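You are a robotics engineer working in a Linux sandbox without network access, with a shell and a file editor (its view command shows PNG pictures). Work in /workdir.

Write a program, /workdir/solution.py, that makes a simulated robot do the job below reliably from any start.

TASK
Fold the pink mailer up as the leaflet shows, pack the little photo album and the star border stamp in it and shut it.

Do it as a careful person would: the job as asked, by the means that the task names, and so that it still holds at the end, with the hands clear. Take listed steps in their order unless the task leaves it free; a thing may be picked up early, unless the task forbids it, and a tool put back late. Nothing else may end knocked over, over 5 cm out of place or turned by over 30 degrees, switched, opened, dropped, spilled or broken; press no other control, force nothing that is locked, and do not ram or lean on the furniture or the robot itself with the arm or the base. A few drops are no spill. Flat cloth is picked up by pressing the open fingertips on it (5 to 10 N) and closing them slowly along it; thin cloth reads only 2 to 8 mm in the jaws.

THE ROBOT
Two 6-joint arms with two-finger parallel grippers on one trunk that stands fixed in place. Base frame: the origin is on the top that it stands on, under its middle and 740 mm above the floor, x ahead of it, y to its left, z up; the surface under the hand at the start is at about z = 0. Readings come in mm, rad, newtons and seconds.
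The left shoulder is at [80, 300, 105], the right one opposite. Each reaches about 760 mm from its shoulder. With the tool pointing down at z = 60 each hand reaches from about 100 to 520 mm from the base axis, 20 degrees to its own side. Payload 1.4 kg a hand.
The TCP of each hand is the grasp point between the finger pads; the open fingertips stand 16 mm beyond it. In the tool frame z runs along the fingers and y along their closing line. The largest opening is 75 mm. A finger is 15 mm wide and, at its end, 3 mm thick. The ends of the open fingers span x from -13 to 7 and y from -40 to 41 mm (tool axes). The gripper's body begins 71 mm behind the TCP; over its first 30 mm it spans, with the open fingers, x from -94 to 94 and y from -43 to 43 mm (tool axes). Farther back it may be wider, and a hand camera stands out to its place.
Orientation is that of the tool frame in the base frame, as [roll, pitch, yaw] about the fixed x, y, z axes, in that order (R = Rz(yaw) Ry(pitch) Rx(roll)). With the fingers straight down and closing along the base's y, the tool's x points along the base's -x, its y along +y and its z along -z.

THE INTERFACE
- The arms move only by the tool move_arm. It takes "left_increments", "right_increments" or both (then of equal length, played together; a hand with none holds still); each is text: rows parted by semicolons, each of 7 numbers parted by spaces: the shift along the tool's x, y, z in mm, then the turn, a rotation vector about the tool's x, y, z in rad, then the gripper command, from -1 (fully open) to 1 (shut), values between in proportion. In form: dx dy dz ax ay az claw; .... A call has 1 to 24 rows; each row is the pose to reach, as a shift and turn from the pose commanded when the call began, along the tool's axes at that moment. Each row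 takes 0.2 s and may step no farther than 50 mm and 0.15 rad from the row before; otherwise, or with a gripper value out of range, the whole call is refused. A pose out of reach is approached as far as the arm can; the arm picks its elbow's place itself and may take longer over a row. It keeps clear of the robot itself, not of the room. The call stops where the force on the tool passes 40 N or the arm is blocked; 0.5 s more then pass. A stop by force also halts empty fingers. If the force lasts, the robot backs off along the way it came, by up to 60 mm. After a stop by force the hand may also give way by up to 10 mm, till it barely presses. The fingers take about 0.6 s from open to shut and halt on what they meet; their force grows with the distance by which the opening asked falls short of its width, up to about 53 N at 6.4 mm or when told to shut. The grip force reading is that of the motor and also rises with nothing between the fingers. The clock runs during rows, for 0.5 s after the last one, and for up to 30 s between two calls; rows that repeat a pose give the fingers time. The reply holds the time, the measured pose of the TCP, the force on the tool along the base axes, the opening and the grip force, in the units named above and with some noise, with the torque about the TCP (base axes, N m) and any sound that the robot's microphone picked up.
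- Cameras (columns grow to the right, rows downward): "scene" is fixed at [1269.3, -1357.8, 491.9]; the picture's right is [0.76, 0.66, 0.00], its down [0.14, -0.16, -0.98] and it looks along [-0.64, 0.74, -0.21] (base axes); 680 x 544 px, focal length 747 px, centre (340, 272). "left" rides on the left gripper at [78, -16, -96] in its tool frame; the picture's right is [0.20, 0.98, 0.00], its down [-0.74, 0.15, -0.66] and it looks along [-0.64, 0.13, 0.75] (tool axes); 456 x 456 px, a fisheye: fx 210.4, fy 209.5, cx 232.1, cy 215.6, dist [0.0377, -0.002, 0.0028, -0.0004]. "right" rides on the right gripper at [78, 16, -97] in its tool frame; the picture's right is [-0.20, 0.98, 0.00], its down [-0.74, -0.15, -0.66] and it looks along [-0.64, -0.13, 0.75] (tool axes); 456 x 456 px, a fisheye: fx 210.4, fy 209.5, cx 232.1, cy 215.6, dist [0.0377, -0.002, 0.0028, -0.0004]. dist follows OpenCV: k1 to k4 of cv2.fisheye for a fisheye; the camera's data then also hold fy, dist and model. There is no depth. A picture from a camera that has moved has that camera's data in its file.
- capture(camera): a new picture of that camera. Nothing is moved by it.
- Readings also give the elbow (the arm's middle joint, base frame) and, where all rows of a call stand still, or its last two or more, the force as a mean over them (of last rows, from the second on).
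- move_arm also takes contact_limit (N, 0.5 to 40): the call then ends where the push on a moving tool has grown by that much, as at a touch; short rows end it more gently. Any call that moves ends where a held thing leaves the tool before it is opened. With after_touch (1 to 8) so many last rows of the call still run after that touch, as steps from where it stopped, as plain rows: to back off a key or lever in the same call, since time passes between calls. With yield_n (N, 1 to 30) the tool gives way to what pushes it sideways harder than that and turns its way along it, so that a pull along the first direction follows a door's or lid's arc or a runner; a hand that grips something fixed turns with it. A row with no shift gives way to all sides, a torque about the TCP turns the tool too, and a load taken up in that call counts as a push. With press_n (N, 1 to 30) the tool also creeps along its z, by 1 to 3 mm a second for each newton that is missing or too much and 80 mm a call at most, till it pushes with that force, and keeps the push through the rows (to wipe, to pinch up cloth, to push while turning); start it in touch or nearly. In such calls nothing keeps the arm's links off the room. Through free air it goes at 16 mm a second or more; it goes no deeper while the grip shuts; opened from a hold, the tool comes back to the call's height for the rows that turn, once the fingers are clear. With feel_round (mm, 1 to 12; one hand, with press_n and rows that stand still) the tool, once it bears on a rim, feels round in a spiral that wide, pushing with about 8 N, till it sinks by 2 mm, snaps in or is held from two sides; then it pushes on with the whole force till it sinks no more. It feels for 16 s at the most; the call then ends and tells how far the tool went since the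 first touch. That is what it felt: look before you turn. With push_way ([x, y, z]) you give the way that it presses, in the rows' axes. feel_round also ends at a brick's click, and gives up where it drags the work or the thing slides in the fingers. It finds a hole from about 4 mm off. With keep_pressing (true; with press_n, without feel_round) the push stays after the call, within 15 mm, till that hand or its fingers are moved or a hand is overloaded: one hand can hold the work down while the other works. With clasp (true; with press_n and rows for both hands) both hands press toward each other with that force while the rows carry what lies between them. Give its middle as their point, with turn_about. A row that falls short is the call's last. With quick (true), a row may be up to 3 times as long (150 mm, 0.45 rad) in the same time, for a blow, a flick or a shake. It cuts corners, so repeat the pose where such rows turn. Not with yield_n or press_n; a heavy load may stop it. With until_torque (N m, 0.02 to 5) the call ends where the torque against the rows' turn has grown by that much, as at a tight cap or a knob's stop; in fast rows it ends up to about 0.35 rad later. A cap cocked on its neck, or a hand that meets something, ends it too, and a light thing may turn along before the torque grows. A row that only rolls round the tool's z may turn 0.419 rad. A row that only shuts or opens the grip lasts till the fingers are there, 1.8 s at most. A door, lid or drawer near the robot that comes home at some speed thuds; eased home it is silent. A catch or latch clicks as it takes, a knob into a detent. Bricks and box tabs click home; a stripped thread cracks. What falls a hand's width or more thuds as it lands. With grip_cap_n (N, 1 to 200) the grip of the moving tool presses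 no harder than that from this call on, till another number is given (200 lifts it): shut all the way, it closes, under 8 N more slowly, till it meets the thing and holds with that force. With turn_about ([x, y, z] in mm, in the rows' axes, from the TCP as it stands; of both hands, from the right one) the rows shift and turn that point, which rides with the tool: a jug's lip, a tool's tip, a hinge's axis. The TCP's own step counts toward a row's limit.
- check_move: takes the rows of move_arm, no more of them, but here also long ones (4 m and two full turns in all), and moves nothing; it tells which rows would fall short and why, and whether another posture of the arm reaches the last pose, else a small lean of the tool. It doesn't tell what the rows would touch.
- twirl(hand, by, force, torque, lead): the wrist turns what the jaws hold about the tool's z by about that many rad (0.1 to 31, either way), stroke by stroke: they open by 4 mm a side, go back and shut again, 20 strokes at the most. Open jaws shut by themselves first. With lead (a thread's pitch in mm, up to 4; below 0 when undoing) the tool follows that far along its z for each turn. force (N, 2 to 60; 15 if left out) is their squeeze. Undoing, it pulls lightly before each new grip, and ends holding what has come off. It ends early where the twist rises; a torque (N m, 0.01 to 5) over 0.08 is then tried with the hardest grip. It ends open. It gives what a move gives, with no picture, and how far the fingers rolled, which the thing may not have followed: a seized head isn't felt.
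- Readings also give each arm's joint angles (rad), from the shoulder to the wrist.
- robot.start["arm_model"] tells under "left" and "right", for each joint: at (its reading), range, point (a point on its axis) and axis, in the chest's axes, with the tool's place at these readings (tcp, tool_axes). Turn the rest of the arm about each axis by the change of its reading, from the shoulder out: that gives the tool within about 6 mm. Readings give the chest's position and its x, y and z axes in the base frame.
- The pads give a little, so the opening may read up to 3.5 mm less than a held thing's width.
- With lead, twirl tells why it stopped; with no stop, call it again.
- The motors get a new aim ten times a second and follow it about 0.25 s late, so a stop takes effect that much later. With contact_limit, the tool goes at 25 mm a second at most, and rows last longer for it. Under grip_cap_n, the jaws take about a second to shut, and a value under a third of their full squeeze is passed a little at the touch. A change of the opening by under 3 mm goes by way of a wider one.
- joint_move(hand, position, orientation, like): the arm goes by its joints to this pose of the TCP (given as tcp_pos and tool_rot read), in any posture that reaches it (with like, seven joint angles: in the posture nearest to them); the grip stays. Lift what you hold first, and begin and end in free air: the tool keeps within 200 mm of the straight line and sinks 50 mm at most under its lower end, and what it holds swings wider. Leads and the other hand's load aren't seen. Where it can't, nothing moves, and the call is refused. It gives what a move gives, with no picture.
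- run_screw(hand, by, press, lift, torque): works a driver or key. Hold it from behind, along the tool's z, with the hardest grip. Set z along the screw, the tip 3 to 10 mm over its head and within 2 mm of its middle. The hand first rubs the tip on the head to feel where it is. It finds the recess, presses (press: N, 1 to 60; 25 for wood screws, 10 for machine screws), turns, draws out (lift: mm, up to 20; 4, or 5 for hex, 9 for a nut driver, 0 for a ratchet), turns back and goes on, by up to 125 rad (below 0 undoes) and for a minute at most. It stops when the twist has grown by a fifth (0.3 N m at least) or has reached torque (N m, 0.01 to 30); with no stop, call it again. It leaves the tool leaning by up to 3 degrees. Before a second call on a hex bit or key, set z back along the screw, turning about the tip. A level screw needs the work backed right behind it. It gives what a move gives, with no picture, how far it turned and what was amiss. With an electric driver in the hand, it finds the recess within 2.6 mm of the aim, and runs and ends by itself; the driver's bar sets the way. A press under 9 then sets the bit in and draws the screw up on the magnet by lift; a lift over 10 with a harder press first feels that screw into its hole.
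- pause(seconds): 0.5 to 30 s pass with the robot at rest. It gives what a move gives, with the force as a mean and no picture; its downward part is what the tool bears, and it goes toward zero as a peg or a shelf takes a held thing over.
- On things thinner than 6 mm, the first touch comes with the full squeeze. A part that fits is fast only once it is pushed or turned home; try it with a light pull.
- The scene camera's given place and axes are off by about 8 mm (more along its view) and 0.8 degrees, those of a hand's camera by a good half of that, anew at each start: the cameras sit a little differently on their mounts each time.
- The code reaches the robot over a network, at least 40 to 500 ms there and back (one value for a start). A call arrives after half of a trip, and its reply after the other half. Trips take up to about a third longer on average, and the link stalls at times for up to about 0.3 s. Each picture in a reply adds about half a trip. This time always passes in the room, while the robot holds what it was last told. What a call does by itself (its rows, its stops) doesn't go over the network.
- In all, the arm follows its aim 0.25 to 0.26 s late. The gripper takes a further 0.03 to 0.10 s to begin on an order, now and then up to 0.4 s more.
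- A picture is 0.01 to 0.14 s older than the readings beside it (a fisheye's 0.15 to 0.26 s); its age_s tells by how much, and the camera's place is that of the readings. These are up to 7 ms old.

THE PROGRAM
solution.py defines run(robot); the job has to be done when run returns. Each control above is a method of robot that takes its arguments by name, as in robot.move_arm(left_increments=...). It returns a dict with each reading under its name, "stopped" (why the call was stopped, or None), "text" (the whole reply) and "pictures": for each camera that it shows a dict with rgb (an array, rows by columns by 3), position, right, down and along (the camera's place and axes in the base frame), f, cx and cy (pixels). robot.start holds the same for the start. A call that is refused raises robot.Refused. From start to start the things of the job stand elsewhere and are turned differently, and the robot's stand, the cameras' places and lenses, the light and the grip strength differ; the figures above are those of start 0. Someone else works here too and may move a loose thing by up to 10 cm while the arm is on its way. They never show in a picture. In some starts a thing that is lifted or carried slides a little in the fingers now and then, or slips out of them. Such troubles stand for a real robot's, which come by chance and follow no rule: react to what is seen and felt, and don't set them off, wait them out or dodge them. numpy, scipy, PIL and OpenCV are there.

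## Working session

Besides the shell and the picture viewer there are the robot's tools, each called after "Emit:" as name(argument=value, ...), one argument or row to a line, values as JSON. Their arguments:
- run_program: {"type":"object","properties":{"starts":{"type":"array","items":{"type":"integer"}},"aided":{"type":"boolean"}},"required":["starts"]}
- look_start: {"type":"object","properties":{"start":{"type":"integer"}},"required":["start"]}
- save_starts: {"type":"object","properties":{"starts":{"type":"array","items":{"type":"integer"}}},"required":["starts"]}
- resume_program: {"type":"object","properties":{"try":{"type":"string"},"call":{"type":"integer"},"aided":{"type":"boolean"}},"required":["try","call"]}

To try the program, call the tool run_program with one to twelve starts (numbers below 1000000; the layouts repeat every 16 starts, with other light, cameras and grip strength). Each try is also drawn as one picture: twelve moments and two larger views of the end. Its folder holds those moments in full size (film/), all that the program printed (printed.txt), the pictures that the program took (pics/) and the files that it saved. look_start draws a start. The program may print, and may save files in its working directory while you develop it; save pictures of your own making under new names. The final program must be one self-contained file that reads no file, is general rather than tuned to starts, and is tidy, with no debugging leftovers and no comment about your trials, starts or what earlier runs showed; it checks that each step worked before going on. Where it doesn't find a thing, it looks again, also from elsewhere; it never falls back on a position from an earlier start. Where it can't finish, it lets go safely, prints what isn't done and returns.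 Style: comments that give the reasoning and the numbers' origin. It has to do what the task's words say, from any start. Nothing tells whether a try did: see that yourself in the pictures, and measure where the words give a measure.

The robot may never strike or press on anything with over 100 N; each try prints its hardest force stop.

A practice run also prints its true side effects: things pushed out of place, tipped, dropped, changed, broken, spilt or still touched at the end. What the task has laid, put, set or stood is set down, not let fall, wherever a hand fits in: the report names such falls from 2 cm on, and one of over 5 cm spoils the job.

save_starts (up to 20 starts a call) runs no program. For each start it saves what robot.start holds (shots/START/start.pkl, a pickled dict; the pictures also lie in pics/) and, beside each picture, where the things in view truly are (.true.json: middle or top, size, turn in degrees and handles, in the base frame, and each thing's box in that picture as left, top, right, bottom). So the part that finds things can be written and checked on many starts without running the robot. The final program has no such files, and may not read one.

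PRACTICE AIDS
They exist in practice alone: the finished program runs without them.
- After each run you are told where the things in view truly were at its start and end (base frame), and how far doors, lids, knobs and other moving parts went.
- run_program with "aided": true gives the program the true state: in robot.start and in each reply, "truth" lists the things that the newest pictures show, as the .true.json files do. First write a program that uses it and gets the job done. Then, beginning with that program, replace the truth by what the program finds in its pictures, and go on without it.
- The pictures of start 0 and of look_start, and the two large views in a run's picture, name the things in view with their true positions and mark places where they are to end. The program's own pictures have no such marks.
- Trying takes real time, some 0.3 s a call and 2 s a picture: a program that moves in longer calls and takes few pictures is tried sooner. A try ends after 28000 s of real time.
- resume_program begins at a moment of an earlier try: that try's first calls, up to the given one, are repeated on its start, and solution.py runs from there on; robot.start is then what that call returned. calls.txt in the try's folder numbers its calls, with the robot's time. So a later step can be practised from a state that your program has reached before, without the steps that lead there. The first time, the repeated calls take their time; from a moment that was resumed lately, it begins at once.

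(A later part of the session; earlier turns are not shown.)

```bash
cd /workdir && cat src/a_core.py src/b_robot.py src/w_run.py
```

```text
import re

import cv2
import numpy as np
from scipy.ndimage import map_coordinates
from scipy.optimize import least_squares
from scipy.spatial.transform import Rotation

HANDS = ("left", "right")
SIDE = {"left": 1, "right": -1}


class Failed(Exception):
    """A step did not work."""


class Blocked(Failed):
    """An arm has met the room. Another try would only meet it again."""


# ---------------------------------------------------------------- geometry

def vec(*values):
    return np.array(values, float)


def turn(vector):
    """Rotation matrix of a rotation vector in rad."""
    return cv2.Rodrigues(np.asarray(vector, float))[0]


def turn_of(matrix):
    return Rotation.from_matrix(matrix).as_rotvec()


def rx(degrees):
    return turn([np.radians(degrees), 0, 0])


def ry(degrees):
    return turn([0, np.radians(degrees), 0])


def rz(degrees):
    return turn([0, 0, np.radians(degrees)])


def sin(degrees):
    return np.sin(np.radians(degrees))


def cos(degrees):
    return np.cos(np.radians(degrees))


def nearest_rotation(matrix):
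    u, _, v = np.linalg.svd(matrix)
    return u @ v


DOWN = np.diag([-1.0, 1.0, -1.0])

# ---------------------------------------------------------------- the arms

# Link lengths in mm, measured between the joint axes of robot.start["arm_model"].
ARM_FOOT, SHOULDER_OUT, SHOULDER_UP = vec(60, 300, 0), 20.0, 105.0
UPPER_ARM, FOREARM, FOREARM_BEND, WRIST_LINK = 264.0, 252.3, 0.2402, 74.0
WRIST_TO_TCP = vec(44.2, 0, 166.3)
JOINT_LOW = vec(-2.583, -1.535, 0.035, -1.535, 0.035, -2.059)
JOINT_HIGH = vec(3.019, 2.059, 3.054, 1.535, 3.106, 2.059)
# All poses below are those of the middle of the fingers' end, 16 mm beyond the TCP.
TCP_TO_TIP = vec(0, 0, 16)


def forward(side, q):
    """Fingertip position and tool axes at six joint angles."""
    plane = turn([0, 0, -side * q[0]])
    slopes = vec(q[1], q[1] + q[2] - FOREARM_BEND, q[1] + q[2] + q[3])
    lengths = vec(UPPER_ARM, FOREARM, WRIST_LINK)
    wrist = ARM_FOOT * (1, side, 1) + plane @ vec(
        SHOULDER_OUT + lengths @ np.sin(slopes), 0, SHOULDER_UP + lengths @ np.cos(slopes))
    axes = (plane @ turn([0, slopes[2] - np.pi, 0]) @ turn([side * (q[4] - np.pi / 2), 0, 0])
            @ turn([0, 0, side * q[5]]) @ DOWN)
    return wrist + axes @ (WRIST_TO_TCP + TCP_TO_TIP), axes


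def inverse(side, tip, axes):
    """Joint angles, elbow up, for a fingertip pose; out of reach the arm is stretched."""
    wrist = tip - axes @ (WRIST_TO_TCP + TCP_TO_TIP) - ARM_FOOT * (1, side, 1)
    bearing = np.arctan2(wrist[1], wrist[0])
    local = turn([0, 0, -bearing]) @ axes @ DOWN
    pitch = np.arctan2(local[0, 2], local[2, 2]) + np.pi
    lean, roll = -np.arcsin(local[1, 2]), np.arctan2(local[1, 0], local[1, 1])
    out = np.hypot(*wrist[:2]) - SHOULDER_OUT - WRIST_LINK * np.sin(pitch)
    up = wrist[2] - SHOULDER_UP - WRIST_LINK * np.cos(pitch)
    bend = np.arccos(np.clip((out ** 2 + up ** 2 - UPPER_ARM ** 2 - FOREARM ** 2)
                             / (2 * UPPER_ARM * FOREARM), -1, 1))
    shoulder = np.arctan2(out, up) - np.arctan2(FOREARM * np.sin(bend), UPPER_ARM + FOREARM * np.cos(bend))
    elbow = bend + FOREARM_BEND
    return vec(-side * bearing, shoulder, elbow, pitch - shoulder - elbow, np.pi / 2 + side * lean, side * roll)


def gravity_load(side, q):
    """Rough torque of the arm's weight on each joint in N m; the joints give in proportion."""
    def energy(a):
        slopes = vec(a[1], a[1] + a[2] - FOREARM_BEND, a[1] + a[2] + a[3])
        # Weight times lever of all that each link carries, for links of about 1 kg each.
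        return vec(7.8, 4.7, 1.05) @ np.cos(slopes) + 0.5 * forward(side, a)[1][2, 2]
    return np.array([(energy(q) - energy(q + step)) / 1e-4 for step in 1e-4 * np.eye(6)])


# The hand cameras as the interface gives them: place from the fingertip, and right, down, along.
CAMERA_PLACE = {"left": vec(78, -16.3, -112.7), "right": vec(78, 16.3, -112.3)}
CAMERA_AXES = {hand: nearest_rotation(np.array([[side * 0.203, 0.979, 0], [-0.739, side * 0.153, -0.656],
                                                [-0.643, side * 0.133, 0.754]]).T)
               for hand, side in SIDE.items()}
# A finger ends in a chisel edge from tool x = -6 (heel) to 7 (toe, on the camera's side).
TOE = vec(7, 0, 0)
WIDE = 75.0
# Joint stiffness in N m per rad, from the readings' torque against the lag behind the command.
STIFFNESS = vec(350, 400, 350, 14, 13.5, 10)


def pushing(side, tip, axes, force):
    """The pose to command so that the fingertip, held at this pose, pushes with this force."""
    q = inverse(side, tip, axes)
    torque = [(forward(side, q + step)[0] - forward(side, q - step)[0]) @ force / 0.2 for step in 1e-4 * np.eye(6)]
    return forward(side, q + torque / STIFFNESS)


# The interface's limits for a row, in mm and rad, less what a turn adds to the TCP's step.
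LONGEST_ROW = 46, 0.145


def in_steps(begin, way, step, swing):
    """A way through poses (fingertip, tool axes, opening), cut into steps of at most so many mm and rad."""
    rows = [begin]
    for end in way:
        tip, axes, opening = rows[-1]
        shift, twist, grip = end[0] - tip, turn_of(end[1] @ axes.T), end[2] - opening
        count = np.ceil(max(np.linalg.norm(shift) / step, np.linalg.norm(twist) / swing, abs(grip) / 25, 1) - 0.01)
        rows += [(tip + part * shift, turn(part * twist) @ axes, opening + part * grip)
                 for part in np.arange(1, count + 1) / count]
    return rows[1:]


class View:
    """A picture with its camera."""

    def __init__(self, picture, arm=None):
        self.lens, self.arm = picture, arm
        self.rgb = cv2.GaussianBlur(np.asarray(picture["rgb"], np.float32), (0, 0), 0.6)
        self.bright = self.rgb.mean(2)
        # Pink has more red than its green and blue call for; white, grey, wood and tan have not.
        self.pink = self.rgb @ np.float32([1, -1.7, 0.7])
        # Dark pixels are the robot's own parts or lie outside the picture, and so tell nothing.
        lit = self.bright > 0.42 * np.percentile(self.bright, 95)
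        self.votes = np.where(self.pink > 0.2 * self.bright + 3, 1.0, -1.0 * lit)
        self.place = np.array(picture["position"], float)
        self.axes = nearest_rotation(np.stack([picture[k] for k in ("right", "down", "along")], 1))
        if arm:
            axes = self.axes @ CAMERA_AXES[arm.name].T
            self.read = self.place - axes @ CAMERA_PLACE[arm.name], axes
            self.correct()

    def correct(self):
        tip, axes = self.arm.true_pose(*self.read)
        self.place, self.axes = tip + axes @ self.arm.camera_place, axes @ self.arm.camera_axes

    def pixels(self, points, shift=None):
        """Where points show; shift moves the camera by three angles (degrees) and three lengths."""
        place, axes = self.shifted(shift)
        x, y, z = np.moveaxis((points - place) @ axes, -1, 0)
        if self.arm:
            aside = np.hypot(x, y) + 1e-9
            scale = self.bent(np.arctan2(aside, z)) / aside
        else:
            scale = 1 / np.maximum(z, 1)
        lens = self.lens
        return np.stack([lens["cx"] + lens["f"] * scale * x, lens["cy"] + lens.get("fy", lens["f"]) * scale * y], -1)

    def shifted(self, shift):
        if shift is None:
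            return self.place, self.axes
        return self.place + shift[3:], turn(np.radians(shift[:3])) @ self.axes

    def bent(self, angle):
        return angle * np.polyval([*self.lens["dist"][::-1], 1], angle ** 2)

    def sample(self, layer, pixels):
        return map_coordinates(layer, [pixels[..., 1], pixels[..., 0]], order=1)


class Link:
    """The robot, its newest readings and the number of clicks that it has heard."""

    def __init__(self, robot):
        self.robot, self.readings, self.clicks, self.arms = robot, dict(robot.start), 0, []

    def call(self, control, **arguments):
        try:
            reply = getattr(self.robot, control)(**arguments)
        except self.robot.Refused as refusal:
            raise Failed("the robot refused a move: %s" % refusal)
        self.readings.update(reply)
        self.clicks += "".join(re.findall("heard:.*", reply["text"])).count("click")
        return reply


class Arm:
    """Turns readings into true poses, and moves along true poses: (fingertip, tool axes, opening)."""

    def __init__(self, link, name):
        self.link, self.name, self.side = link, name, SIDE[name]
        link.arms.append(self)
        self.set_errors(np.zeros(18))
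        # Rows count from the commanded pose, which is known exactly only after a joint move.
        self.sent, self.exact, self.opening = self.read(), False, np.clip(self.gap(), 0, WIDE)

    def set_errors(self, errors):
        """Joint offsets (degrees), give (degrees per N m), camera turn (degrees) and shift (mm)."""
        self.errors, self.offset, self.give = errors, np.radians(errors[:6]), np.radians(errors[6:12])
        self.camera_axes = turn(np.radians(errors[12:15])) @ CAMERA_AXES[self.name]
        self.camera_place = CAMERA_PLACE[self.name] + errors[15:18]

    def true_pose(self, tip, axes):
        q = inverse(self.side, tip, axes)
        return forward(self.side, q + self.offset + self.give * gravity_load(self.side, q))

    def command_for(self, tip, axes):
        q = inverse(self.side, tip, axes)
        q = q - self.offset - self.give * gravity_load(self.side, q)
        return forward(self.side, np.clip(q, JOINT_LOW + 0.02, JOINT_HIGH - 0.02))

    def reading(self, what):
        return self.link.readings[self.name + "_" + what]

    def read(self):
        axes = Rotation.from_euler("xyz", self.reading("tool_rot")).as_matrix()
        return vec(*self.reading("tcp_pos")) + axes @ TCP_TO_TIP, axes

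    def pose(self):
        return self.true_pose(*self.read())

    def aim(self):
        return self.true_pose(*self.sent)

    def gap(self):
        return self.reading("opening")

    def picture(self):
        return View(self.link.call("capture", camera=self.name)["pictures"][self.name], self)

    def commands(self, way):
        return [(*self.command_for(tip, axes), opening) for tip, axes, opening in way]

    def move(self, *way, step=35.0, swing=0.13, rest=0, **options):
        """Go through the poses in rows of at most step mm and swing rad, then rest for so many rows."""
        rows = self.commands(in_steps((*self.aim(), self.opening), [*way, *[way[-1]] * rest], step, swing))
        while rows:
            rows = in_steps((*self.sent, self.opening), rows, *LONGEST_ROW)
            rows = rows[self.play(rows[:24], options):]

    def increments(self, rows):
        origin, frame = self.sent
        lines = []
        for tip, axes, opening in rows:
            row = *frame.T @ (tip - axes @ TCP_TO_TIP - origin) + TCP_TO_TIP, *turn_of(frame.T @ axes)
            lines.append(" ".join("%.5f" % value for value in (*row, np.clip(1 - 2 * opening / WIDE, -1, 1))))
        return {self.name + "_increments": "; ".join(lines)}

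    def play(self, rows, options):
        """Send commanded poses and tell how many of them are done."""
        reply = self.link.call("move_arm", **self.increments(rows), **options)
        if not reply["stopped"] and "out of reach" not in reply["text"]:
            self.sent, self.opening = rows[-1][:2], rows[-1][2]
            return len(rows)
        # A stop sets the commanded poses of both arms to their measured ones.
        for arm in self.link.arms:
            arm.sent, arm.exact = arm.read(), False
        stop = re.search(r"stopped in row (\d+)", reply["text"])
        done = np.clip(int(stop[1]) - 1, 1, len(rows)) if stop else len(rows)
        self.opening = rows[done - 1][2]
        # Card that only brushes past both fingers counts as a held thing that has left them.
        if "held thing left" not in reply["text"]:
            failure = Blocked if "on something outside" in reply["text"] else Failed
            raise failure("a move was cut short (%s)" % (reply["stopped"] or "out of reach").split(";")[0])
        return done

    def arc(self, tip, axes, opening):
        """A way to this pose on which the joints turn evenly, so that it leads round the arm's foot."""
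        begin, end = inverse(self.side, *self.aim()), inverse(self.side, tip, axes)
        count = int(np.clip(abs(end - begin).max() / 0.2, 0, 20)) + 2
        poses = [forward(self.side, q) for q in np.linspace(begin, end, count)[:-1]] + [(tip, axes)]
        heights = np.linspace(poses[0][0][2], tip[2], count)
        return [(vec(*tip[:2], z), axes, opening) for (tip, axes), z in zip(poses, heights)][1:]

    def reaches(self, *way):
        reply = self.link.call("check_move", **self.increments(self.commands(way)))
        return "every row is in reach" in reply["text"]

    def travel(self, tip, axes, opening):
        """Go to a pose in free air and come to rest there."""
        if np.linalg.norm(tip - self.aim()[0]) > 1:
            self.move(*self.arc(tip, axes, opening), step=44, swing=0.14, rest=2)
        if not self.exact:
            tip, axes = self.sent
            self.link.call("joint_move", hand=self.name, position=(tip - axes @ TCP_TO_TIP).tolist(),
                           orientation=Rotation.from_matrix(axes).as_euler("xyz").tolist())
            self.exact = True

    def feel_down(self, depth):
        """Sink by up to this depth till the fingers bear on something, and tell the fingertip's height there."""
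        tip, axes = self.aim()
        idle = self.reading("contact_force")[2]
        for sunk in np.arange(3, depth, 3):
            self.move((tip - (0, 0, sunk), axes, self.opening))
            force, height = self.reading("contact_force")[2] - idle, self.pose()[0][2]
            # Friction alone can read as such a force, but it doesn't hold the hand above its aim.
            if force > 6 and height > tip[2] - sunk + 1.5:
                # The links bend by 0.13 mm for each newton, which the motors don't read.
                return height + 0.13 * force
        raise Failed("the %s hand felt no table" % self.name)


# ---------------------------------------------------------------- the job

def plan(job):
    """The steps in the leaflet's order."""
    return [("find the mailer", survey),
            ("clear the album out of the way", make_room, ALBUM),
            ("clear the stamp out of the way", make_room, STAMP),
            ("lay the blank ready", settle),
            ("fold the front wall up", lift_front),
            ("fold the back wall up", start_back),
            ("crease the back wall", crease_back),
            ("fold the right ears in", fold_ears, job.right),
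            ("fold and lock the right wall", fold_side, job.right),
            ("fold the left ears in", fold_ears, job.left),
            ("fold and lock the left wall", fold_side, job.left),
            ("pack the album", pack, ALBUM, CARD),
            ("pack the stamp", pack, STAMP, CARD + ALBUM.size[2]),
            ("fold the right wing", fold_wing, job.right),
            ("fold the left wing", fold_wing, job.left),
            ("shut the lid", shut_lid)]


def clear_hands(job):
    """Set down or let go of whatever the hands hold, and take them away from the mailer."""
    for hand in job.hands:
        hand.hold = None
        held = [item for item in (ALBUM, STAMP) if not hand.opening and abs(hand.gap() - item.size[1]) < 5]
        tip, axes = hand.pose()
        if held:
            hand.move((vec(*tip[:2], 95), axes, 0))
            hand.move(hand.at((0, 250, 95), along(), where=HOME))
            set_aside(job, hand, held[0], 0)
        elif job.where is not None and (tip[2] < 90 or hand.local()[0][1] < 170):
            hand.withdraw(max(40, hand.opening))
    for hand in job.hands:
        hand.wait()


def attempt(job, step, *arguments):
    """Each step begins with a look at how things stand, so a step that went wrong can be begun again."""
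    for tries_left in (4, 3, 2, 1, 0):
        try:
            return step(job, *arguments)
        except Failed as failure:
            print("Trouble: %s." % failure)
            job.places.clear()
            clear_hands(job)
            if not tries_left or isinstance(failure, Blocked):
                raise


def run(robot):
    job = Job(robot)
    steps = plan(job)
    while steps:
        try:
            attempt(job, *steps[0][1:])
        except Failed as failure:
            print("Stopped, as %s. Not done: %s." % (failure, "; ".join(step[0] for step in steps)))
            return
        steps.pop(0)
    print("The mailer is folded, packed and shut.")
```

```bash
cd /workdir && cat src/c_flat.py src/d_box.py src/e_items.py src/f_fit.py
```

```text
# ---------------------------------------------------------------- the flat blank

CARD = 3.0
# Half of the blank's outline in its own frame (x to the front wall, y along the creases of the
# front and back walls), in mm, measured on top views of it.
OUTLINE = [(118.8, 0), (118.8, 85), (117, 85), (115.5, 112.5), (102, 137), (66, 137), (58.1, 137),
           (58.1, 152), (54.1, 152), (54, 159), (51.4, 220.4), (-51.4, 220.4), (-54, 159), (-54.1, 152),
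           (-58.1, 152), (-58.1, 137), (-66, 137), (-102, 137), (-115.5, 112.5), (-117, 85), (-122, 78),
           (-128.6, 95.5), (-139.6, 109), (-153.5, 120.6), (-168.5, 130.4), (-206.4, 130.4), (-223.3, 77.4),
           (-229, 77), (-229, 71), (-267, 70.5), (-281, 64), (-286, 50), (-286, 0)]
# The sides of that outline that are clean, straight edges with free table beside them.
CLEAN_SIDES = (0, 2, 3, 4, 6, 9, 10, 11, 14, 16, 17, 21, 22, 23, 24, 25)


def outline_samples():
    points, normals = [], []
    for side in (1, -1):
        for i in CLEAN_SIDES:
            a, b = vec(*OUTLINE[i]), vec(*OUTLINE[i + 1])
            length = np.linalg.norm(b - a)
            way = (b - a) / length
            for x, y in a + np.arange(3, length - 2.9, 3)[:, None] * way:
                on_notch, on_tab = y < 13, y > 219 and 18 < abs(x) < 43
                if not (on_notch or on_tab):
                    points.append((x, side * y, CARD))
                    normals.append((way[1], -side * way[0], 0))
    return np.array(points), np.array(normals)


EDGE_POINTS, EDGE_NORMALS = outline_samples()


def placed(where, points):
    """Points of the mailer's frame in the base frame; where is x, y and the turn in degrees."""
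    return np.asarray(points, float) @ rz(where[2]).T + (where[0], where[1], 0)


def top_view(view, xs, ys, z):
    grid = np.stack([*np.meshgrid(xs, ys, indexing="ij"), np.full((len(xs), len(ys)), float(z))], -1)
    pixels = view.pixels(grid).astype(np.float32)
    return cv2.remap(view.rgb, pixels[..., 0], pixels[..., 1], cv2.INTER_LINEAR)


def search_blank(views):
    """Slide and turn the outline over top views: (x, y, turn) and the share of it that is pink."""
    cell, half = 5.0, 62
    xs, ys = np.arange(-260, 800, cell), np.arange(-750, 750, cell)
    votes = 0
    for view in views:
        rgb = top_view(view, xs, ys, CARD)
        bright = rgb.mean(2)
        # Dark pixels are the robot's own parts or lie outside the picture, and so tell nothing.
        votes = votes + np.where(rgb @ (1, -1.7, 0.7) > 0.2 * bright, 1.0, -0.6) * (bright > 55)
    votes, best = np.clip(votes, -1, 1).astype(np.float32), (-1, None)
    shape = np.array([(x, side * y, 0) for side in (1, -1) for x, y in OUTLINE[::side]])
    for angle in range(-90, 91, 3):
        mask = np.zeros((2 * half + 1,) * 2, np.float32)
        cv2.fillPoly(mask, [np.round(placed((0, 0, angle), shape)[:, 1::-1] / cell + half).astype(np.int32)], 1)
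        rim = cv2.dilate(mask, np.ones((9, 9))) - mask
        _, score, _, (j, i) = cv2.minMaxLoc(cv2.matchTemplate(votes, mask - rim, cv2.TM_CCORR))
        best = max(best, (score / (mask + rim).sum(), (xs[i + half], ys[j + half], angle)), key=lambda b: b[0])
    return vec(*best[1]), best[0]


def pink_edges(view, pixels, across, reach):
    """Along each line across, the place where pink ends most sharply, and whether it is a real edge."""
    steps = np.arange(-reach - 2, reach + 2.01, 0.5)
    lines = pixels[:, None] + steps[:, None] * across[:, None]
    pink, bright = view.sample(view.pink, lines), view.sample(view.bright, lines)
    drop = pink[:, :-4] - pink[:, 4:]
    k, i = np.arange(len(pixels)), drop[:, 2:-2].argmax(1) + 2
    before, peak, after = drop[k, i - 1], drop[k, i], drop[k, i + 1]
    offset = steps[i + 2] + 0.5 * np.clip(0.5 * (before - after) / (before - 2 * peak + after - 1e-9), -1, 1)
    beyond = np.minimum(i + 7, len(steps) - 1)
    real = (peak > 10) & (bright[k, beyond] > 0.6 * bright[k, i - 2]) & (pink[k, beyond] < 0.5 * pink[k, i - 1])
    return pixels + offset[:, None] * across, real


def across_edges(view, points, ways, outward, shift):
    """Pixels of edge points and the unit directions across their edges in the picture."""
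    pixels = view.pixels(points, shift)
    across = (view.pixels(points + 0.5 * ways, shift) - pixels)[:, ::-1] * (1, -1)
    across /= np.linalg.norm(across, axis=1, keepdims=True) + 1e-9
    return pixels, across * np.sign(((view.pixels(points + 0.5 * outward, shift) - pixels) * across).sum(1))[:, None]


def fit_camera(view, where, reaches=(24, 16, 10, 6, 4, 3)):
    """The camera's place and axes in the flat blank's frame, or None where the outline doesn't fit."""
    points, outward = placed(where, EDGE_POINTS), EDGE_NORMALS @ rz(where[2]).T
    shift = np.zeros(6)
    for reach in reaches:
        pixels, across = across_edges(view, points, np.cross(outward, (0, 0, 1)), outward, shift)
        found, real = pink_edges(view, pixels, across, reach)
        if real.sum() < 40:
            return None
        fit = least_squares(
            lambda s: np.r_[((view.pixels(points[real], s) - found[real]) * across[real]).sum(1), s / (4, 4, 4, 15, 15, 8)],
            shift, loss="cauchy", f_scale=reach / 6, max_nfev=12)
        shift = fit.x
    if (abs(fit.fun) < 0.8).sum() < max(50, 0.6 * real.sum()):
        return None
    place, axes = view.shifted(shift)
    return rz(-where[2]) @ (place - (where[0], where[1], 0)), rz(-where[2]) @ axes


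def toe_pixel(views):
    """The end of the shut fingers in the picture: what stays dark while the background changes."""
    left, top = 200, 160
    patch = np.percentile([view.rgb[top:top + 70, left:left + 64, 0] for view in views], 75, axis=0)
    darkest = np.minimum.accumulate(patch.min(1) / np.median(patch, axis=1))
    row = np.interp(-(1 + darkest[-1]) / 2, -darkest, np.arange(len(darkest)))
    line = patch[min(int(row) + 3, len(patch) - 1)]
    weight = np.maximum(0, (np.median(line) + line.min()) / 2 - line) + 1e-9
    return vec(left + weight @ np.arange(len(line)) / weight.sum(), top + row)


def calibrate(arms, shots, touches, where):
    """Fit the arms' errors and the blank's place to camera poses, the fingertips' pixels and touches.

    It gives the blank's place, and for each shot how far the fingertip is from where it should be.
    """
    joints = [inverse(view.arm.side, *view.read) for view, _ in shots]
    loads = [gravity_load(view.arm.side, q) for (view, _), q in zip(shots, joints)]
    toes = [[view for view, _ in shots if view.arm is arm] for arm in arms]
    toes = [(views[0], toe_pixel(views)) for views in toes]
    # The errors' likely sizes, after the interface's description.
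    spread = np.repeat([2.5, 0.25, 0.4, 4], [6, 6, 3, 3])

    def misfit(x):
        for arm, errors in zip(arms, x[:36].reshape(2, 18)):
            arm.set_errors(errors)
        tips, errors = [], [x[:18] / spread, x[18:36] / spread]
        for (view, (place, axes)), q, load in zip(shots, joints, loads):
            arm = view.arm
            tip, tool = forward(arm.side, q + arm.offset + arm.give * load)
            seen_tool = rz(x[38]) @ axes @ arm.camera_axes.T
            seen_tip = placed(x[36:], place) - seen_tool @ arm.camera_place
            tips.append((seen_tip - tip) / 1.3)
            errors.append(np.degrees(turn_of(seen_tool @ tool.T)) / 0.35)
            if view in touches:
                errors.append([((seen_tip + seen_tool @ TOE)[2] - CARD + 0.2) / 0.15])
        for view, pixel in toes:
            toe = view.place + view.axes @ view.arm.camera_axes.T @ (TOE - view.arm.camera_place)
            errors.append((view.pixels(toe) - pixel) / 0.3)
        return np.concatenate(tips + errors)

    start = least_squares(misfit, np.r_[np.zeros(36), where], max_nfev=4).x
    x = least_squares(misfit, start, loss="soft_l1", max_nfev=8).x
    return x[36:], 1.3 * np.linalg.norm(misfit(x)[:3 * len(shots)].reshape(-1, 3), axis=1)


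# ---------------------------------------------------------------- the folding mailer

def mirrored(half):
    return half + [(x, -y) for x, y in half[::-1]]


# Each panel: its parent, a point on its crease, the way from the crease into the panel, and its
# corners in the flat blank's frame. The creases lie in the middle of the card's thickness.
PANELS = {
    "base": (None, None, None, mirrored([(56.5, 88.2), (-56.5, 88.2)])),
    "front": ("base", (56.5, 0), (1, 0), mirrored([(118.8, 85), (56.5, 85)])),
    "back": ("base", (-56.5, 0), (-1, 0), mirrored([(-56.5, 85), (-119, 85)])),
    "lid": ("back", (-119, 0), (-1, 0), mirrored([(-119, 77.2), (-229, 77.2)])),
    "flap": ("lid", (-229, 0), (-1, 0), mirrored([(-229, 71), (-267, 70.5), (-281, 64), (-286, 50)])),
}
for _side in (1, -1):
    for _name, _parent, _corners in (
            ("front ear", "front", [(117, 85), (115.5, 112.5), (102, 137), (60.5, 137), (60.5, 85)]),
            ("back ear", "back", [(-60.5, 85), (-60.5, 137), (-102, 137), (-115.5, 112.5), (-117, 85)]),
            ("outer", "base", [(58.1, 88.2), (58.1, 151.3), (-58.1, 151.3), (-58.1, 88.2)]),
            ("top", ("outer", _side), [(54.1, 151.3), (54.1, 158.1), (-54.1, 158.1), (-54.1, 151.3)]),
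            ("inner", ("top", _side), [(54, 158.1), (51.4, 220.4), (-51.4, 220.4), (-54, 158.1)]),
            ("wing", "lid", [(-122, 77.2), (-128.6, 95.5), (-139.6, 109), (-153.5, 120.6), (-168.5, 130.4),
                             (-206.4, 130.4), (-223.3, 77.2)])):
        PANELS[_name, _side] = (_parent, (0, _side * _corners[0][1]), (0, _side),
                                [(x, _side * y) for x, y in _corners[::_side]])


def panel_frames(angles):
    """For each panel the turn and shift that take points of the flat blank to their folded place."""
    frames = {"base": (np.eye(3), np.zeros(3))}
    for name, (parent, point, way, _) in PANELS.items():
        if parent:
            axes, origin = frames[parent]
            fold, pivot = turn(np.radians(angles.get(name, 0)) * vec(way[1], -way[0], 0)), vec(*point, CARD / 2)
            frames[name] = axes @ fold, origin + axes @ (pivot - fold @ pivot)
    return frames


# ---------------------------------------------------------------- the things to pack

TABLE_GREY = 165.0


class Item:
    """A flat block, known by its size in mm and the patches of colour on its top."""

    def __init__(self, name, size, patches):
        self.name, self.size, self.patches = name, size, patches

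    def painted(self, angle, cell):
        """Its top view on the table; a patch is its middle's x, its length and width, and its colour."""
        half = abs(rz(angle)[:2, :2]) @ self.size[:2] / 2 + 8
        xs, ys = (cell * np.arange(-int(h / cell), int(h / cell) + 1) for h in half)
        x, y = np.moveaxis(np.stack(np.meshgrid(xs, ys, indexing="ij"), -1) @ rz(angle)[:2, :2], -1, 0)
        rgb = np.full((*x.shape, 3), TABLE_GREY)
        for middle, length, width, colour in self.patches:
            cover = np.clip(np.minimum(length / 2 - abs(x - middle), width / 2 - abs(y)) / cell + 0.5, 0, 1)
            rgb += cover[..., None] * (colour - rgb)
        return rgb

    def match(self, view, floor, xs, ys, angles):
        cell, seen = xs[1] - xs[0], contrasts(top_view(view, xs, ys, floor + self.size[2]))
        best = -1, None
        for angle in angles:
            model = self.painted(angle, cell)
            # Off the table, anything may show round it.
            mask = np.uint8((model != TABLE_GREY).any(2)) if floor else None
            scores = cv2.matchTemplate(seen, contrasts(model), cv2.TM_CCOEFF_NORMED, mask=mask)
            _, score, _, (j, i) = cv2.minMaxLoc(np.where(abs(scores) <= 1, scores, 0))
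            if score > best[0]:
                best = score, vec(xs[i + model.shape[0] // 2], ys[j + model.shape[1] // 2], angle)
        return best

    def search(self, view, near=(220, 0), span=(330, 820), floor=0, angles=range(0, 360, 8)):
        """How well it matches at best (1 is perfectly), and where: x, y and turn."""
        xs, ys = (middle + np.arange(-half, half, 3) for middle, half in zip(near, span))
        x, y, angle = self.match(view, floor, xs, ys, angles)[1]
        close = np.arange(-85, 86)
        return self.match(view, floor, x + close, y + close, angle + np.arange(-6, 7))


def contrasts(rgb):
    """Brightness and two colour differences as logarithms, so that light and colour cast only add to them."""
    mix = np.float32([[0.3, 3, 0], [0.4, -3, 3], [0.3, 0, -3]])
    return cv2.GaussianBlur(np.log(np.float32(rgb) + 40) @ mix, (0, 0), 0.7)


ALBUM = Item("album", vec(121, 52, 20),
             [(0, 121, 52, (85, 125, 120)), (-53.5, 14, 52, (40, 38, 40)), (8, 68, 22, (170, 155, 150))])
STAMP = Item("stamp", vec(100, 40, 21),
             [(0, 100, 40, (170, 140, 95)), *((x, size, size, (60, 57, 55)) for x, size in ((-34, 13), (0, 16), (34, 13)))])


def panel_sides(name):
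    """A panel's corners, and the direction and outward normal of the side that each one begins."""
    corners = np.array([(x, y, CARD / 2) for x, y in PANELS[name][3]])
    sides = np.roll(corners, -1, 0) - corners
    outward = unit(np.cross(sides, (0, 0, 1)))
    return corners, sides, outward * np.sign(dot(outward, corners - corners.mean(0)))[:, None]


def unit(vectors):
    return vectors / (np.linalg.norm(vectors, axis=-1, keepdims=True) + 1e-9)


def dot(a, b):
    return (a * b).sum(-1)


SIDES = {name: panel_sides(name) for name in PANELS}


def on_panel(name, points):
    corners, _, outward = SIDES[name]
    return (points @ outward.T < dot(corners, outward)).all(-1)


def border_samples():
    """Points every 4 mm round each panel: its number, the point, the way out, and whether the card is cut there."""
    samples = [(number, corner + part * side, out) for number, name in enumerate(PANELS)
               for corner, side, out in zip(*SIDES[name])
               for part in np.arange(3, np.linalg.norm(side) - 2, 4) / np.linalg.norm(side)]
    panel, points, outward = map(np.array, zip(*samples))
    cut = ~np.any([on_panel(name, points + outward) for name in PANELS], 0)
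    x, y = abs(points[:, :2].T)
    on_notch, on_tab = (points[:, 0] > 118) & (y < 13), (y > 219) & (18 < x) & (x < 43)
    # A crease's outer side bulges by about 1 mm beyond the crease line.
    return [column[~on_notch & ~on_tab] for column in (panel, points + outward * ~cut[:, None], outward, cut)]


BORDER_PANEL, BORDER_POINTS, BORDER_OUTWARD, BORDER_CUT = border_samples()


def first_hits(frames, eye, points):
    """How far along each ray from the eye, with 1 at its point, it first meets a panel."""
    nearest = np.full(len(points), np.inf)
    for name, (axes, origin) in frames.items():
        start, rays = (eye - origin) @ axes, (points - eye) @ axes
        parts = (CARD / 2 - start[2]) / (rays[:, 2] + 1e-9)
        hit = (parts > 0) & on_panel(name, start + parts[:, None] * rays)
        nearest[hit] = np.minimum(nearest, parts)[hit]
    return nearest


class Borders:
    """The points of the folded mailer where, seen from one camera, a pink face must end."""

    def __init__(self, view, where, angles, panels=PANELS):
        self.view, frames = view, panel_frames(angles)
        eye = rz(-where[2]) @ (view.place - (where[0], where[1], 0))
        wanted = np.array([name in panels for name in PANELS])[BORDER_PANEL]
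        self.panel, self.flat = BORDER_PANEL[wanted], BORDER_POINTS[wanted]
        axes = np.array([axes for axes, _ in frames.values()])[self.panel]
        normals, outward = axes[..., 2], dot(axes, BORDER_OUTWARD[wanted, None])
        self.flat[:, 2] += CARD / 2 * np.sign(dot(normals, eye - self.points(frames)))
        points = self.points(frames)
        distance, back = np.linalg.norm(eye - points, axis=1), unit(eye - points)
        across = unit(np.cross(np.cross(normals, outward), back))
        across *= np.sign(dot(across, outward))[:, None]
        # Pink ends where the card's brown edge shows, or where no other panel lies behind.
        ends = (BORDER_CUT[wanted] & (dot(outward, back) > 0.3)) | np.isinf(first_hits(frames, eye, points + 3 * across))
        free = first_hits(frames, eye, points - 3 * outward) > 1
        pixels = view.pixels(placed(where, points))
        shown = (pixels > 6).all(1) & (pixels < np.array(view.pink.shape[::-1]) - 7).all(1)
        keep = ends & free & shown & (abs(dot(normals, back)) > 0.1) & (distance > 45)
        self.panel, self.flat, self.across = self.panel[keep], self.flat[keep], across[keep]
        self.pixels = pixels[keep]
        self.ways = unit(view.pixels(placed(where, points[keep] + self.across)) - self.pixels)

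    def points(self, frames):
        axes, origins = (np.array(part)[self.panel] for part in zip(*frames.values()))
        return dot(axes, self.flat[:, None]) + origins

    def edges(self, pixels, reach):
        """The sharpest end of pink within reach of each pixel, and how much of the pink is lost there."""
        steps = np.arange(-reach - 1.5, reach + 1.51, 0.5)
        pink = self.view.sample(self.view.pink, pixels[:, None] + steps[:, None] * self.ways[:, None])
        drop = pink[:, :-6] - pink[:, 6:]
        weights = np.maximum(drop * (1 - 0.3 * (steps[3:-3] / reach) ** 2), 1e-3) ** 8
        weights *= abs(np.arange(weights.shape[1]) - weights.argmax(1)[:, None]) <= 2
        k, i = np.arange(len(pixels)), weights.argmax(1)
        offset = weights @ steps[3:-3] / weights.sum(1)
        return pixels + offset[:, None] * self.ways, drop[k, i] / (np.maximum(pink[k, i], 0) + 12)

    def support(self, pixels=None):
        """For each point 1 where the picture bears it out, -1 where it doesn't, 0 behind a dark finger."""
        pixels = self.pixels if pixels is None else pixels
        inside = self.view.sample(self.view.votes, pixels - 3 * self.ways)
        sharp = np.clip(8 * (self.edges(pixels, 1.5)[1] - 0.25), -1, 1)
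        return np.where(inside > 0, inside * sharp, inside)


def carried_by(names):
    """The panels that move with these."""
    moved = set(names)
    for name, (parent, *_) in PANELS.items():
        if parent in moved:
            moved.add(name)
    return moved


def search_place(views, where, angles, panels, span):
    """The place within span mm, and a third as many degrees, with pink inside the borders and none outside."""
    shifts = np.linspace(-span, span, 13)
    shifts = np.stack(np.meshgrid(shifts, shifts, [0]), -1).reshape(-1, 1, 3)
    turns = where[2] + np.linspace(-span, span, 9) / 3
    scores = np.zeros((len(turns), len(shifts)))
    for view in views:
        borders = Borders(view, where, angles, panels)
        points, across = borders.points(panel_frames(angles)), borders.across
        for i, angle in enumerate(turns):
            for offset in span * vec(-0.2, -0.1, 0.1, 0.2):
                pixels = view.pixels(placed((*where[:2], angle), points + offset * across) + shifts)
                scores[i] -= np.sign(offset) * view.sample(view.votes, pixels).sum(1)
    i, j = np.unravel_index(scores.argmax(), scores.shape)
    return vec(*(where[:2] + shifts[j, 0, :2]), turns[i])


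def search_angle(views, where, angles, name, low, high, panels):
    def score(angle):
        return sum(Borders(view, where, {**angles, name: angle}, panels).support().clip(-0.5).sum() for view in views)
    step = 1 if "lid" in carried_by([name]) else 2
    return float(max(np.arange(low, high + step, step), key=score))


def refine(views, where, angles, loose, panels, reaches):
    """Fit the place and the loose angles to the edges; also the share of the borders that is borne out."""
    start = np.r_[where, [angles.get(name, 0) for name in loose], np.zeros(6 * len(views))]
    # What is known beforehand, in mm and degrees for one pixel of misfit.
    spread = np.r_[10, 10, 5, [3] * len(loose), np.tile([0.06, 0.06, 0.06, 0.25, 0.25, 0.2], len(views))]

    def unpack(x):
        return x[:3], {**angles, **dict(zip(loose, x[3:]))}

    def project(x):
        frames = panel_frames(unpack(x)[1])
        return [b.view.pixels(placed(x, b.points(frames)), shift)
                for b, shift in zip(borders, x[3 + len(loose):].reshape(-1, 6))]

    def misfit(x):
        errors = np.concatenate([dot(pixels - found, b.ways)[lost > 0.25]
                                 for b, pixels, (found, lost) in zip(borders, project(x), edges)])
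        scale = reach / 4
        return np.r_[np.sign(errors) * scale * np.sqrt(np.log1p((errors / scale) ** 2)), (x - start) / spread]

    x = start
    for reach in reaches:
        borders = [Borders(view, *unpack(x), panels) for view in views]
        edges = [b.edges(pixels, reach) for b, pixels in zip(borders, project(x))]
        x = least_squares(misfit, x, max_nfev=6).x
    support = np.concatenate([b.support(pixels) for b, pixels in zip(borders, project(x))])
    return (*unpack(x), support, np.concatenate([b.panel for b in borders]))


def fit_mailer(views, where, angles, unknown, span):
    """The mailer's place and angles; unknown gives the range for those angles that have to be searched."""
    panels = set(PANELS) - carried_by(unknown)
    # A raised front or back wall may sag at any time, till a side wall holds it.
    held = 90 in (angles.get(("inner", 1)), angles.get(("inner", -1)))
    loose = [name for name in PANELS if name in unknown or name in ("front", "back") and angles.get(name) and not held]
    while span > 15:
        where, span = search_place(views, where, angles, panels, span), span / 2.5
    where, angles, *_ = refine(views, where, angles, [name for name in loose if name in panels], panels, (8, 4))
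    left = list(unknown)
    while left:
        name = left.pop(0)
        angles[name] = search_angle(views, where, angles, name, *unknown[name], carried_by([name]) - carried_by(left))
    return refine(views, where, angles, loose, PANELS, (5, 3))
```

```bash
cd /workdir && cat src/g_job.py src/h_ready.py src/i_things.py
```

```text
# ---------------------------------------------------------------- hands at the mailer

# Poses at the mailer are written for the left hand in the mailer's frame; the right one mirrors them.

def across(tilt=0, lean=0):
    """Fingers that close along y, the hand tilted to its own side and leaning to the front (degrees)."""
    return rx(-tilt) @ ry(lean) @ DOWN


def along(tilt=0, lean=0):
    """The same for fingers that close along x; the camera is then on the hand's own side."""
    return ry(lean) @ rx(-tilt) @ rz(-90) @ DOWN


def rear_pad(opening):
    """The end of the rear (or, across, of the inner) finger in tool axes."""
    return vec(0, -opening / 2, 0)


# Two places to look from, clear of the standing lid and of a hand on the front wall, and one to wait at.
OUTLOOKS = (((20, 85, 130), along(20)), ((25, 45, 185), along(22)))
WAITING = (20, 228, 140), along(30)
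BESIDE = ((30, 150, 130), along(30)), WAITING
# The base frame as a place, and the place for the mailer at which both arms reach all that they must.
BASE, HOME = vec(0, 0, 0), vec(280, 0, 0)


class Hand(Arm):
    def __init__(self, job, name):
        super().__init__(job.link, name)
        self.job, self.mirror = job, np.diag([1.0, self.side, 1.0])
        # The axes with which it pins the mailer to the table by the front wall, if it does.
        self.hold = None

    def at(self, point, axes, opening=0, part=(0, 0, 0), push=None, where=None):
        """The pose that has this part of the tool at this point, pushing with this force."""
        where = self.job.where if where is None else where
        frame = rz(where[2]) @ self.mirror
        pose = vec(*where[:2], 0) + frame @ (point - axes @ part), frame @ axes @ self.mirror
        return (*(pose if push is None else pushing(self.side, *pose, frame @ push)), opening)

    def local(self):
        """Where the hand is, as point and axes for at()."""
        (tip, axes), frame = self.pose(), rz(self.job.where[2]) @ self.mirror
        return frame.T @ (tip - vec(*self.job.where[:2], 0)), frame.T @ axes @ self.mirror

    def wait(self):
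        self.travel(*self.at(*WAITING, where=HOME))

    def withdraw(self, opening=40):
        """Stop pushing, open, and back out along the fingers."""
        tip, axes = self.pose()
        self.move((tip, axes, self.opening), (tip, axes, opening), (tip - 85 * axes[:, 2], axes, opening),
                  grip_cap_n=200)

    def check_pinch(self, what):
        # The card reads 1.7 to 2.7 mm in the shut jaws.
        if not 0.8 < self.gap() < 5:
            raise Failed("%s isn't between the fingers" % what)

    def bear_on(self, point, axes, opening, force):
        """From just above this point, feel for the card with the toes and press on it."""
        self.move(self.at(vec(*point) + (0, 0, 9), axes, opening, TOE), step=25)
        tip, _ = self.aim()
        sunk = tip[2] - self.feel_down(30) + 2
        self.move(self.at(vec(*point) + (0, 0, 9 - sunk), axes, opening, TOE, (0, 0, -force)), step=5)

    def carry(self, where):
        """Take the pinched mailer to another place, just clear of the table."""
        point, axes = self.local()
        self.move(self.at(point + (0, 0, 6), axes), self.at(point + (0, 0, 6), axes, where=where),
                  self.at(point, axes, where=where), step=15, swing=0.06)
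        self.job.where = where


class Job:
    """What is known of the mailer and the things to pack."""

    def __init__(self, robot):
        self.link = Link(robot)
        self.hands = self.left, self.right = [Hand(self, name) for name in HANDS]
        self.left.other, self.right.other = self.right, self.left
        # The mailer's place, the y at which it lay at first, its creases' angles and its finished sides.
        self.where, self.middle, self.angles, self.locked = None, None, {}, set()
        # The things' places on the table, and the turn of those that have been carried over the mailer's wall.
        self.places, self.brought = {}, {}

    def nearer_hand(self, y):
        return self.left if y > 0 else self.right

    def inside(self, place):
        """A place in the mailer's frame."""
        return rz(-self.where[2]) @ (place - self.where)

    def dwell(self, seconds):
        self.link.call("pause", seconds=seconds)

    def look(self, hand, unknown, doubt=25, outlooks=OUTLOOKS):
        """Measure the mailer's place and the unknown angles, each within its range."""
        for span in (doubt, 120):
            for outlook in outlooks:
                hand.travel(*hand.at(*outlook))
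                where, angles, support, _ = fit_mailer([hand.picture()], self.where, self.angles, unknown, span)
                if support.mean() > 0.4:
                    self.where, self.angles = where, angles
                    return angles
        raise Failed("the mailer doesn't look as it should")


# ---------------------------------------------------------------- getting ready

# The postures of the work to come, in which each hand measures its errors against the flat blank.
# The first five are high enough for an arm that isn't calibrated yet.
SIGHTINGS = [((10, 150, 130), along(20)), ((70, 40, 70), along(0, -15)), ((70, 60, 150), across(10, -10)),
             ((20, 110, 100), across(45)), ((60, 160, 80), rz(45) @ across(0, 10)),
             ((0, 85, 45), across(0, 20)), ((-50, 110, 30), across(45)), ((-65, 60, 35), along(20, -30)),
             ((55, 58, 30), along(32)), ((20, 120, 45), along(42)), ((-25, 65, 125), along(42, -4)),
             ((-30, 20, 185), along(30)), ((0, 10, 60), along())]


def find_blank(job):
    for y in (230, 150, 300):
        for hand in job.hands:
            hand.travel(*hand.at((300, y, 170), rz((y - 300) / 4) @ across(0, -10), where=BASE))
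        where, score = search_blank([hand.picture() for hand in job.hands])
        if score > 0.3:
            return where
    raise Failed("the flat mailer isn't to be seen")


def measure_arms(job, sightings, touch):
    """Calibrate both arms on the flat blank, from poses round the working place."""
    shots, touches = [], []
    for hand in job.hands:
        hand.other.wait()
        views = []
        for sighting in sightings:
            hand.travel(*hand.at(*sighting, where=HOME))
            views.append(hand.picture())
        if touch:
            # Tilted, the finger touches with its toe, and that fixes the camera's distance from it.
            hand.move(hand.at((10, 30, 13), along(10), part=TOE), step=20)
            hand.feel_down(30)
            touches.append(hand.picture())
            hand.move(hand.at((10, 40, 50), along(10)))
        fits = [(view, fit_camera(view, job.where) or fit_camera(view, search_blank([view])[0]))
                for view in views + touches[-1:]]
        fits = [(view, fit) for view, fit in fits if fit]
        if len(fits) < 0.6 * len(views):
            raise Failed("the blank's outline doesn't show")
        shots += fits
    hand.wait()
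    job.where, misses = calibrate(job.hands, shots, touches, job.where)
    if np.percentile(misses, 80) > 6:
        raise Failed("the pictures of the blank don't agree")


def survey(job):
    job.where = find_blank(job)
    job.middle = job.where[1]
    measure_arms(job, SIGHTINGS[:5], touch=False)


def slide_blank(job):
    """Slide the flat blank between the arms under a fingertip, which grips it a little better than the table does."""
    hand = job.nearer_hand(job.where[1])
    hand.other.wait()
    for _ in range(7):
        job.look(hand, {}, 60)
        # It stays 30 mm short of the working place, so that its front wall is on the table.
        off = HOME[:2] - (30, 0) - job.where[:2]
        if (abs(off) < 22).all():
            return
        hand.move(hand.at((-10, 0, 16), along()), step=25)
        point = vec(-10, 0, hand.feel_down(35) - 4)
        # The blank follows the finger for about three quarters of its way.
        hand.move(hand.at(point, along(), where=job.where + vec(*off / 0.85, 0)), step=15)
        job.where = job.where + vec(*off, 0)
        hand.withdraw(0)
    raise Failed("the blank doesn't slide")


def settle(job):
    slide_blank(job)
    measure_arms(job, SIGHTINGS, touch=True)


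# ---------------------------------------------------------------- handling the things to pack

# True matches of a thing's top score 0.59 and more, false ones less than 0.5.
MATCH = 0.54
# The fingertips' height over a held thing's underside; it keeps the gripper clear of the mailer's walls.
GRIP_HEIGHT = 8


def find(job, item):
    """Look down beside the place where the blank lay, each hand on its own side."""
    for x, aside in ((220, 360), (300, 470), (300, 240), (150, 450)):
        for hand in job.hands[::-1] if item is ALBUM else job.hands:
            way = vec(x, aside + max(-130, hand.side * job.middle), 0) - ARM_FOOT
            outward = rz(np.degrees(np.arctan2(way[1], way[0])))
            # From here all shows up to the arm's foot; any nearer, the camera would meet the upper arm.
            hand.travel(*hand.at(ARM_FOOT + outward @ (220, 0, 150), outward @ DOWN, where=BASE))
            score, place = item.search(hand.picture())
            if score > MATCH:
                job.places[item] = place
                return
    raise Failed("the %s isn't to be seen" % item.name)


def hand_for(job, item):
    if item not in job.places:
        find(job, item)
    return job.nearer_hand(job.places[item][1])


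def grasp_pose(place, grasp, height, opening):
    """The pose at a thing; a grasp is a half turn or none, and a lean away from the camera's side."""
    frame = rz(place[2] + grasp[0])
    # The pads widen toward the heel, so their middle is 8 mm from that of the fingers' end.
    return vec(*place[:2], height) + frame @ (-8, 0, 0), frame @ across(0, grasp[1]), opening


def choose_grasp(hand, place):
    """Upright if it can be; close to the arm's foot the camera needs a lean to clear the shoulder."""
    def joints(grasp):
        return inverse(hand.side, *grasp_pose(place, grasp, 70, WIDE)[:2])

    for lean in (0, -12, 15, 30):
        for grasp in sorted(((0, lean), (180, lean)), key=lambda grasp: abs(joints(grasp)[5])):
            if ((JOINT_LOW + 0.1 < joints(grasp)) & (joints(grasp) < JOINT_HIGH - 0.1)).all() and hand.reaches(
                    *hand.arc(*grasp_pose(place, grasp, 70, WIDE)), grasp_pose(place, grasp, 0, WIDE)):
                return grasp
    raise Failed("the hand can't get at it")


def pick_up(job, hand, item):
    """Pick a thing up from the table, and tell the grasp."""
    # Somebody may move it, so it has to show twice at the same place, with the hand right above it.
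    for tries in range(6):
        grasp = choose_grasp(hand, job.places[item])
        hand.travel(*grasp_pose(job.places[item], grasp, 70, WIDE))
        score, place = item.search(hand.picture(), job.places[item], (190, 190))
        if score < MATCH:
            raise Failed("the %s isn't where it was" % item.name)
        half_turns = 180 * round((place[2] - job.places[item][2]) / 180)
        off, job.places[item] = place - job.places[item] - (0, 0, half_turns), place
        grasp = grasp[0] - half_turns, grasp[1]
        if tries and (abs(off) < 4).all():
            break
    hand.move(grasp_pose(place, grasp, 30, WIDE), step=25)
    hand.move(grasp_pose(place, grasp, 12, WIDE), step=9)
    height = hand.feel_down(30) + GRIP_HEIGHT
    hand.move(grasp_pose(place, grasp, height, WIDE), grasp_pose(place, grasp, height, 0), rest=3, grip_cap_n=30)
    check_held(hand, item)
    hand.move(grasp_pose(place, grasp, height + 15, 0), step=12)
    return grasp


def check_held(hand, item):
    if abs(hand.gap() - item.size[1]) > 5:
        raise Failed("the %s isn't between the fingers" % item.name)


def let_go_of(hand, item):
    tip, axes = hand.aim()
    opening = item.size[1] + 10
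    hand.move((tip, axes, opening), (tip, axes, opening), (tip + (0, 0, 70), axes, opening),
              step=24, rest=2, grip_cap_n=200)


def set_aside(job, hand, item, lean):
    """Set the held thing down clear of the blank, where that lies and where it will be folded."""
    place = vec(250, hand.side * (max(272, 250 + hand.side * job.where[1]) + item.size[1] / 2), 0)
    hand.move(*hand.arc(*grasp_pose(place, (0, lean), 24, 0)), step=25)
    check_held(hand, item)
    hand.move(grasp_pose(place, (0, lean), hand.feel_down(36), 0))
    let_go_of(hand, item)
    job.places[item] = place


def make_room(job, item):
    hand = hand_for(job, item)
    x, y, angle = job.places[item]
    half = abs(rz(angle)) @ item.size / 2
    # The fingers pass low to 245 mm from the middle, and farther ahead the gripper does to 335 mm.
    if abs(y) - half[1] < (350 if x + half[0] > 312 else 265):
        set_aside(job, hand, item, pick_up(job, hand, item)[1])
    hand.wait()


def seen_inside(job, hand, item, floor):
    """Where a thing lies lengthwise in the mailer, in the mailer's frame, or None."""
    # A shadow looks like the album's dark spine, so only the way round that it was put in is tried.
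    angles = job.where[2] + job.brought[item] + np.arange(-16, 17, 8)
    score, place = item.search(hand.picture(), job.where, (110, 110), floor, angles)
    x, y, _ = job.inside(place)
    return vec(x, hand.side * y) if score > MATCH and abs(x) < 30 and abs(y) < 35 else None


def leave_mailer(hand):
    hand.move(hand.at((15, 60, 130), along(10), WIDE))
    hand.wait()


def lay_in(job, hand, item, floor):
    hand.other.wait()
    half_turn, lean = pick_up(job, hand, item)
    if lean:
        set_aside(job, hand, item, lean)
        half_turn, lean = pick_up(job, hand, item)
    # It is carried low, as it may slip, and rises only to pass 14 mm above the wall.
    axes = along(-lean)
    hand.move(*hand.arc(*hand.at((15, 205, 24), axes)), step=25)
    job.look(hand.other, {}, outlooks=(WAITING, *OUTLOOKS))
    hand.other.wait()
    check_held(hand, item)
    job.brought[item] = half_turn - 90 * hand.side
    hand.move(*[hand.at(point, axes) for point in ((5, 185, 88), (-2, 30, 88), (-2, 8, 88))], step=25, rest=2)
    hand.move(hand.at((-2, 8, floor + GRIP_HEIGHT + 6), axes), step=15)
    check_held(hand, item)
    hand.move(hand.at((-2, 8, hand.feel_down(20)), axes))
    let_go_of(hand, item)


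def centre(hand, item, floor, place):
    """Grip a thing that lies in the mailer, and slide it to the middle."""
    opening, z = item.size[1] + 12, floor + GRIP_HEIGHT + 4
    hand.move(*[hand.at((*place + (0, 8), height), along(), opening) for height in (90, 90, z)], step=15)
    hand.move(hand.at((*place + (0, 8), z), along()), rest=3, grip_cap_n=30)
    check_held(hand, item)
    hand.move(hand.at((-2, 8, z + 1), along()), step=5, rest=2)
    let_go_of(hand, item)


def pack(job, item, floor):
    """Lay a thing into the middle of the mailer, along its length, on what reaches up to this height."""
    hand = job.right if item is ALBUM else job.left
    hand.other.wait()
    job.look(hand, {})
    if item in job.brought:
        hand.travel(*hand.at((0, 8, 100), along(), WIDE))
        if seen_inside(job, hand, item, floor) is None:
            del job.brought[item]
            leave_mailer(hand)
    if item not in job.brought:
        hand.wait()
        hand = hand_for(job, item)
        lay_in(job, hand, item, floor)
    for _ in range(3):
        place = seen_inside(job, hand, item, floor)
        if place is None:
            break
        # The flap and the wings will come down 44 and 68 mm from the middle, at the nearest.
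        if (abs(place) + item.size[1::-1] / 2 < (44, 68)).all():
            return leave_mailer(hand)
        centre(hand, item, floor, place)
    raise Failed("the %s doesn't lie in the middle of the mailer" % item.name)
```

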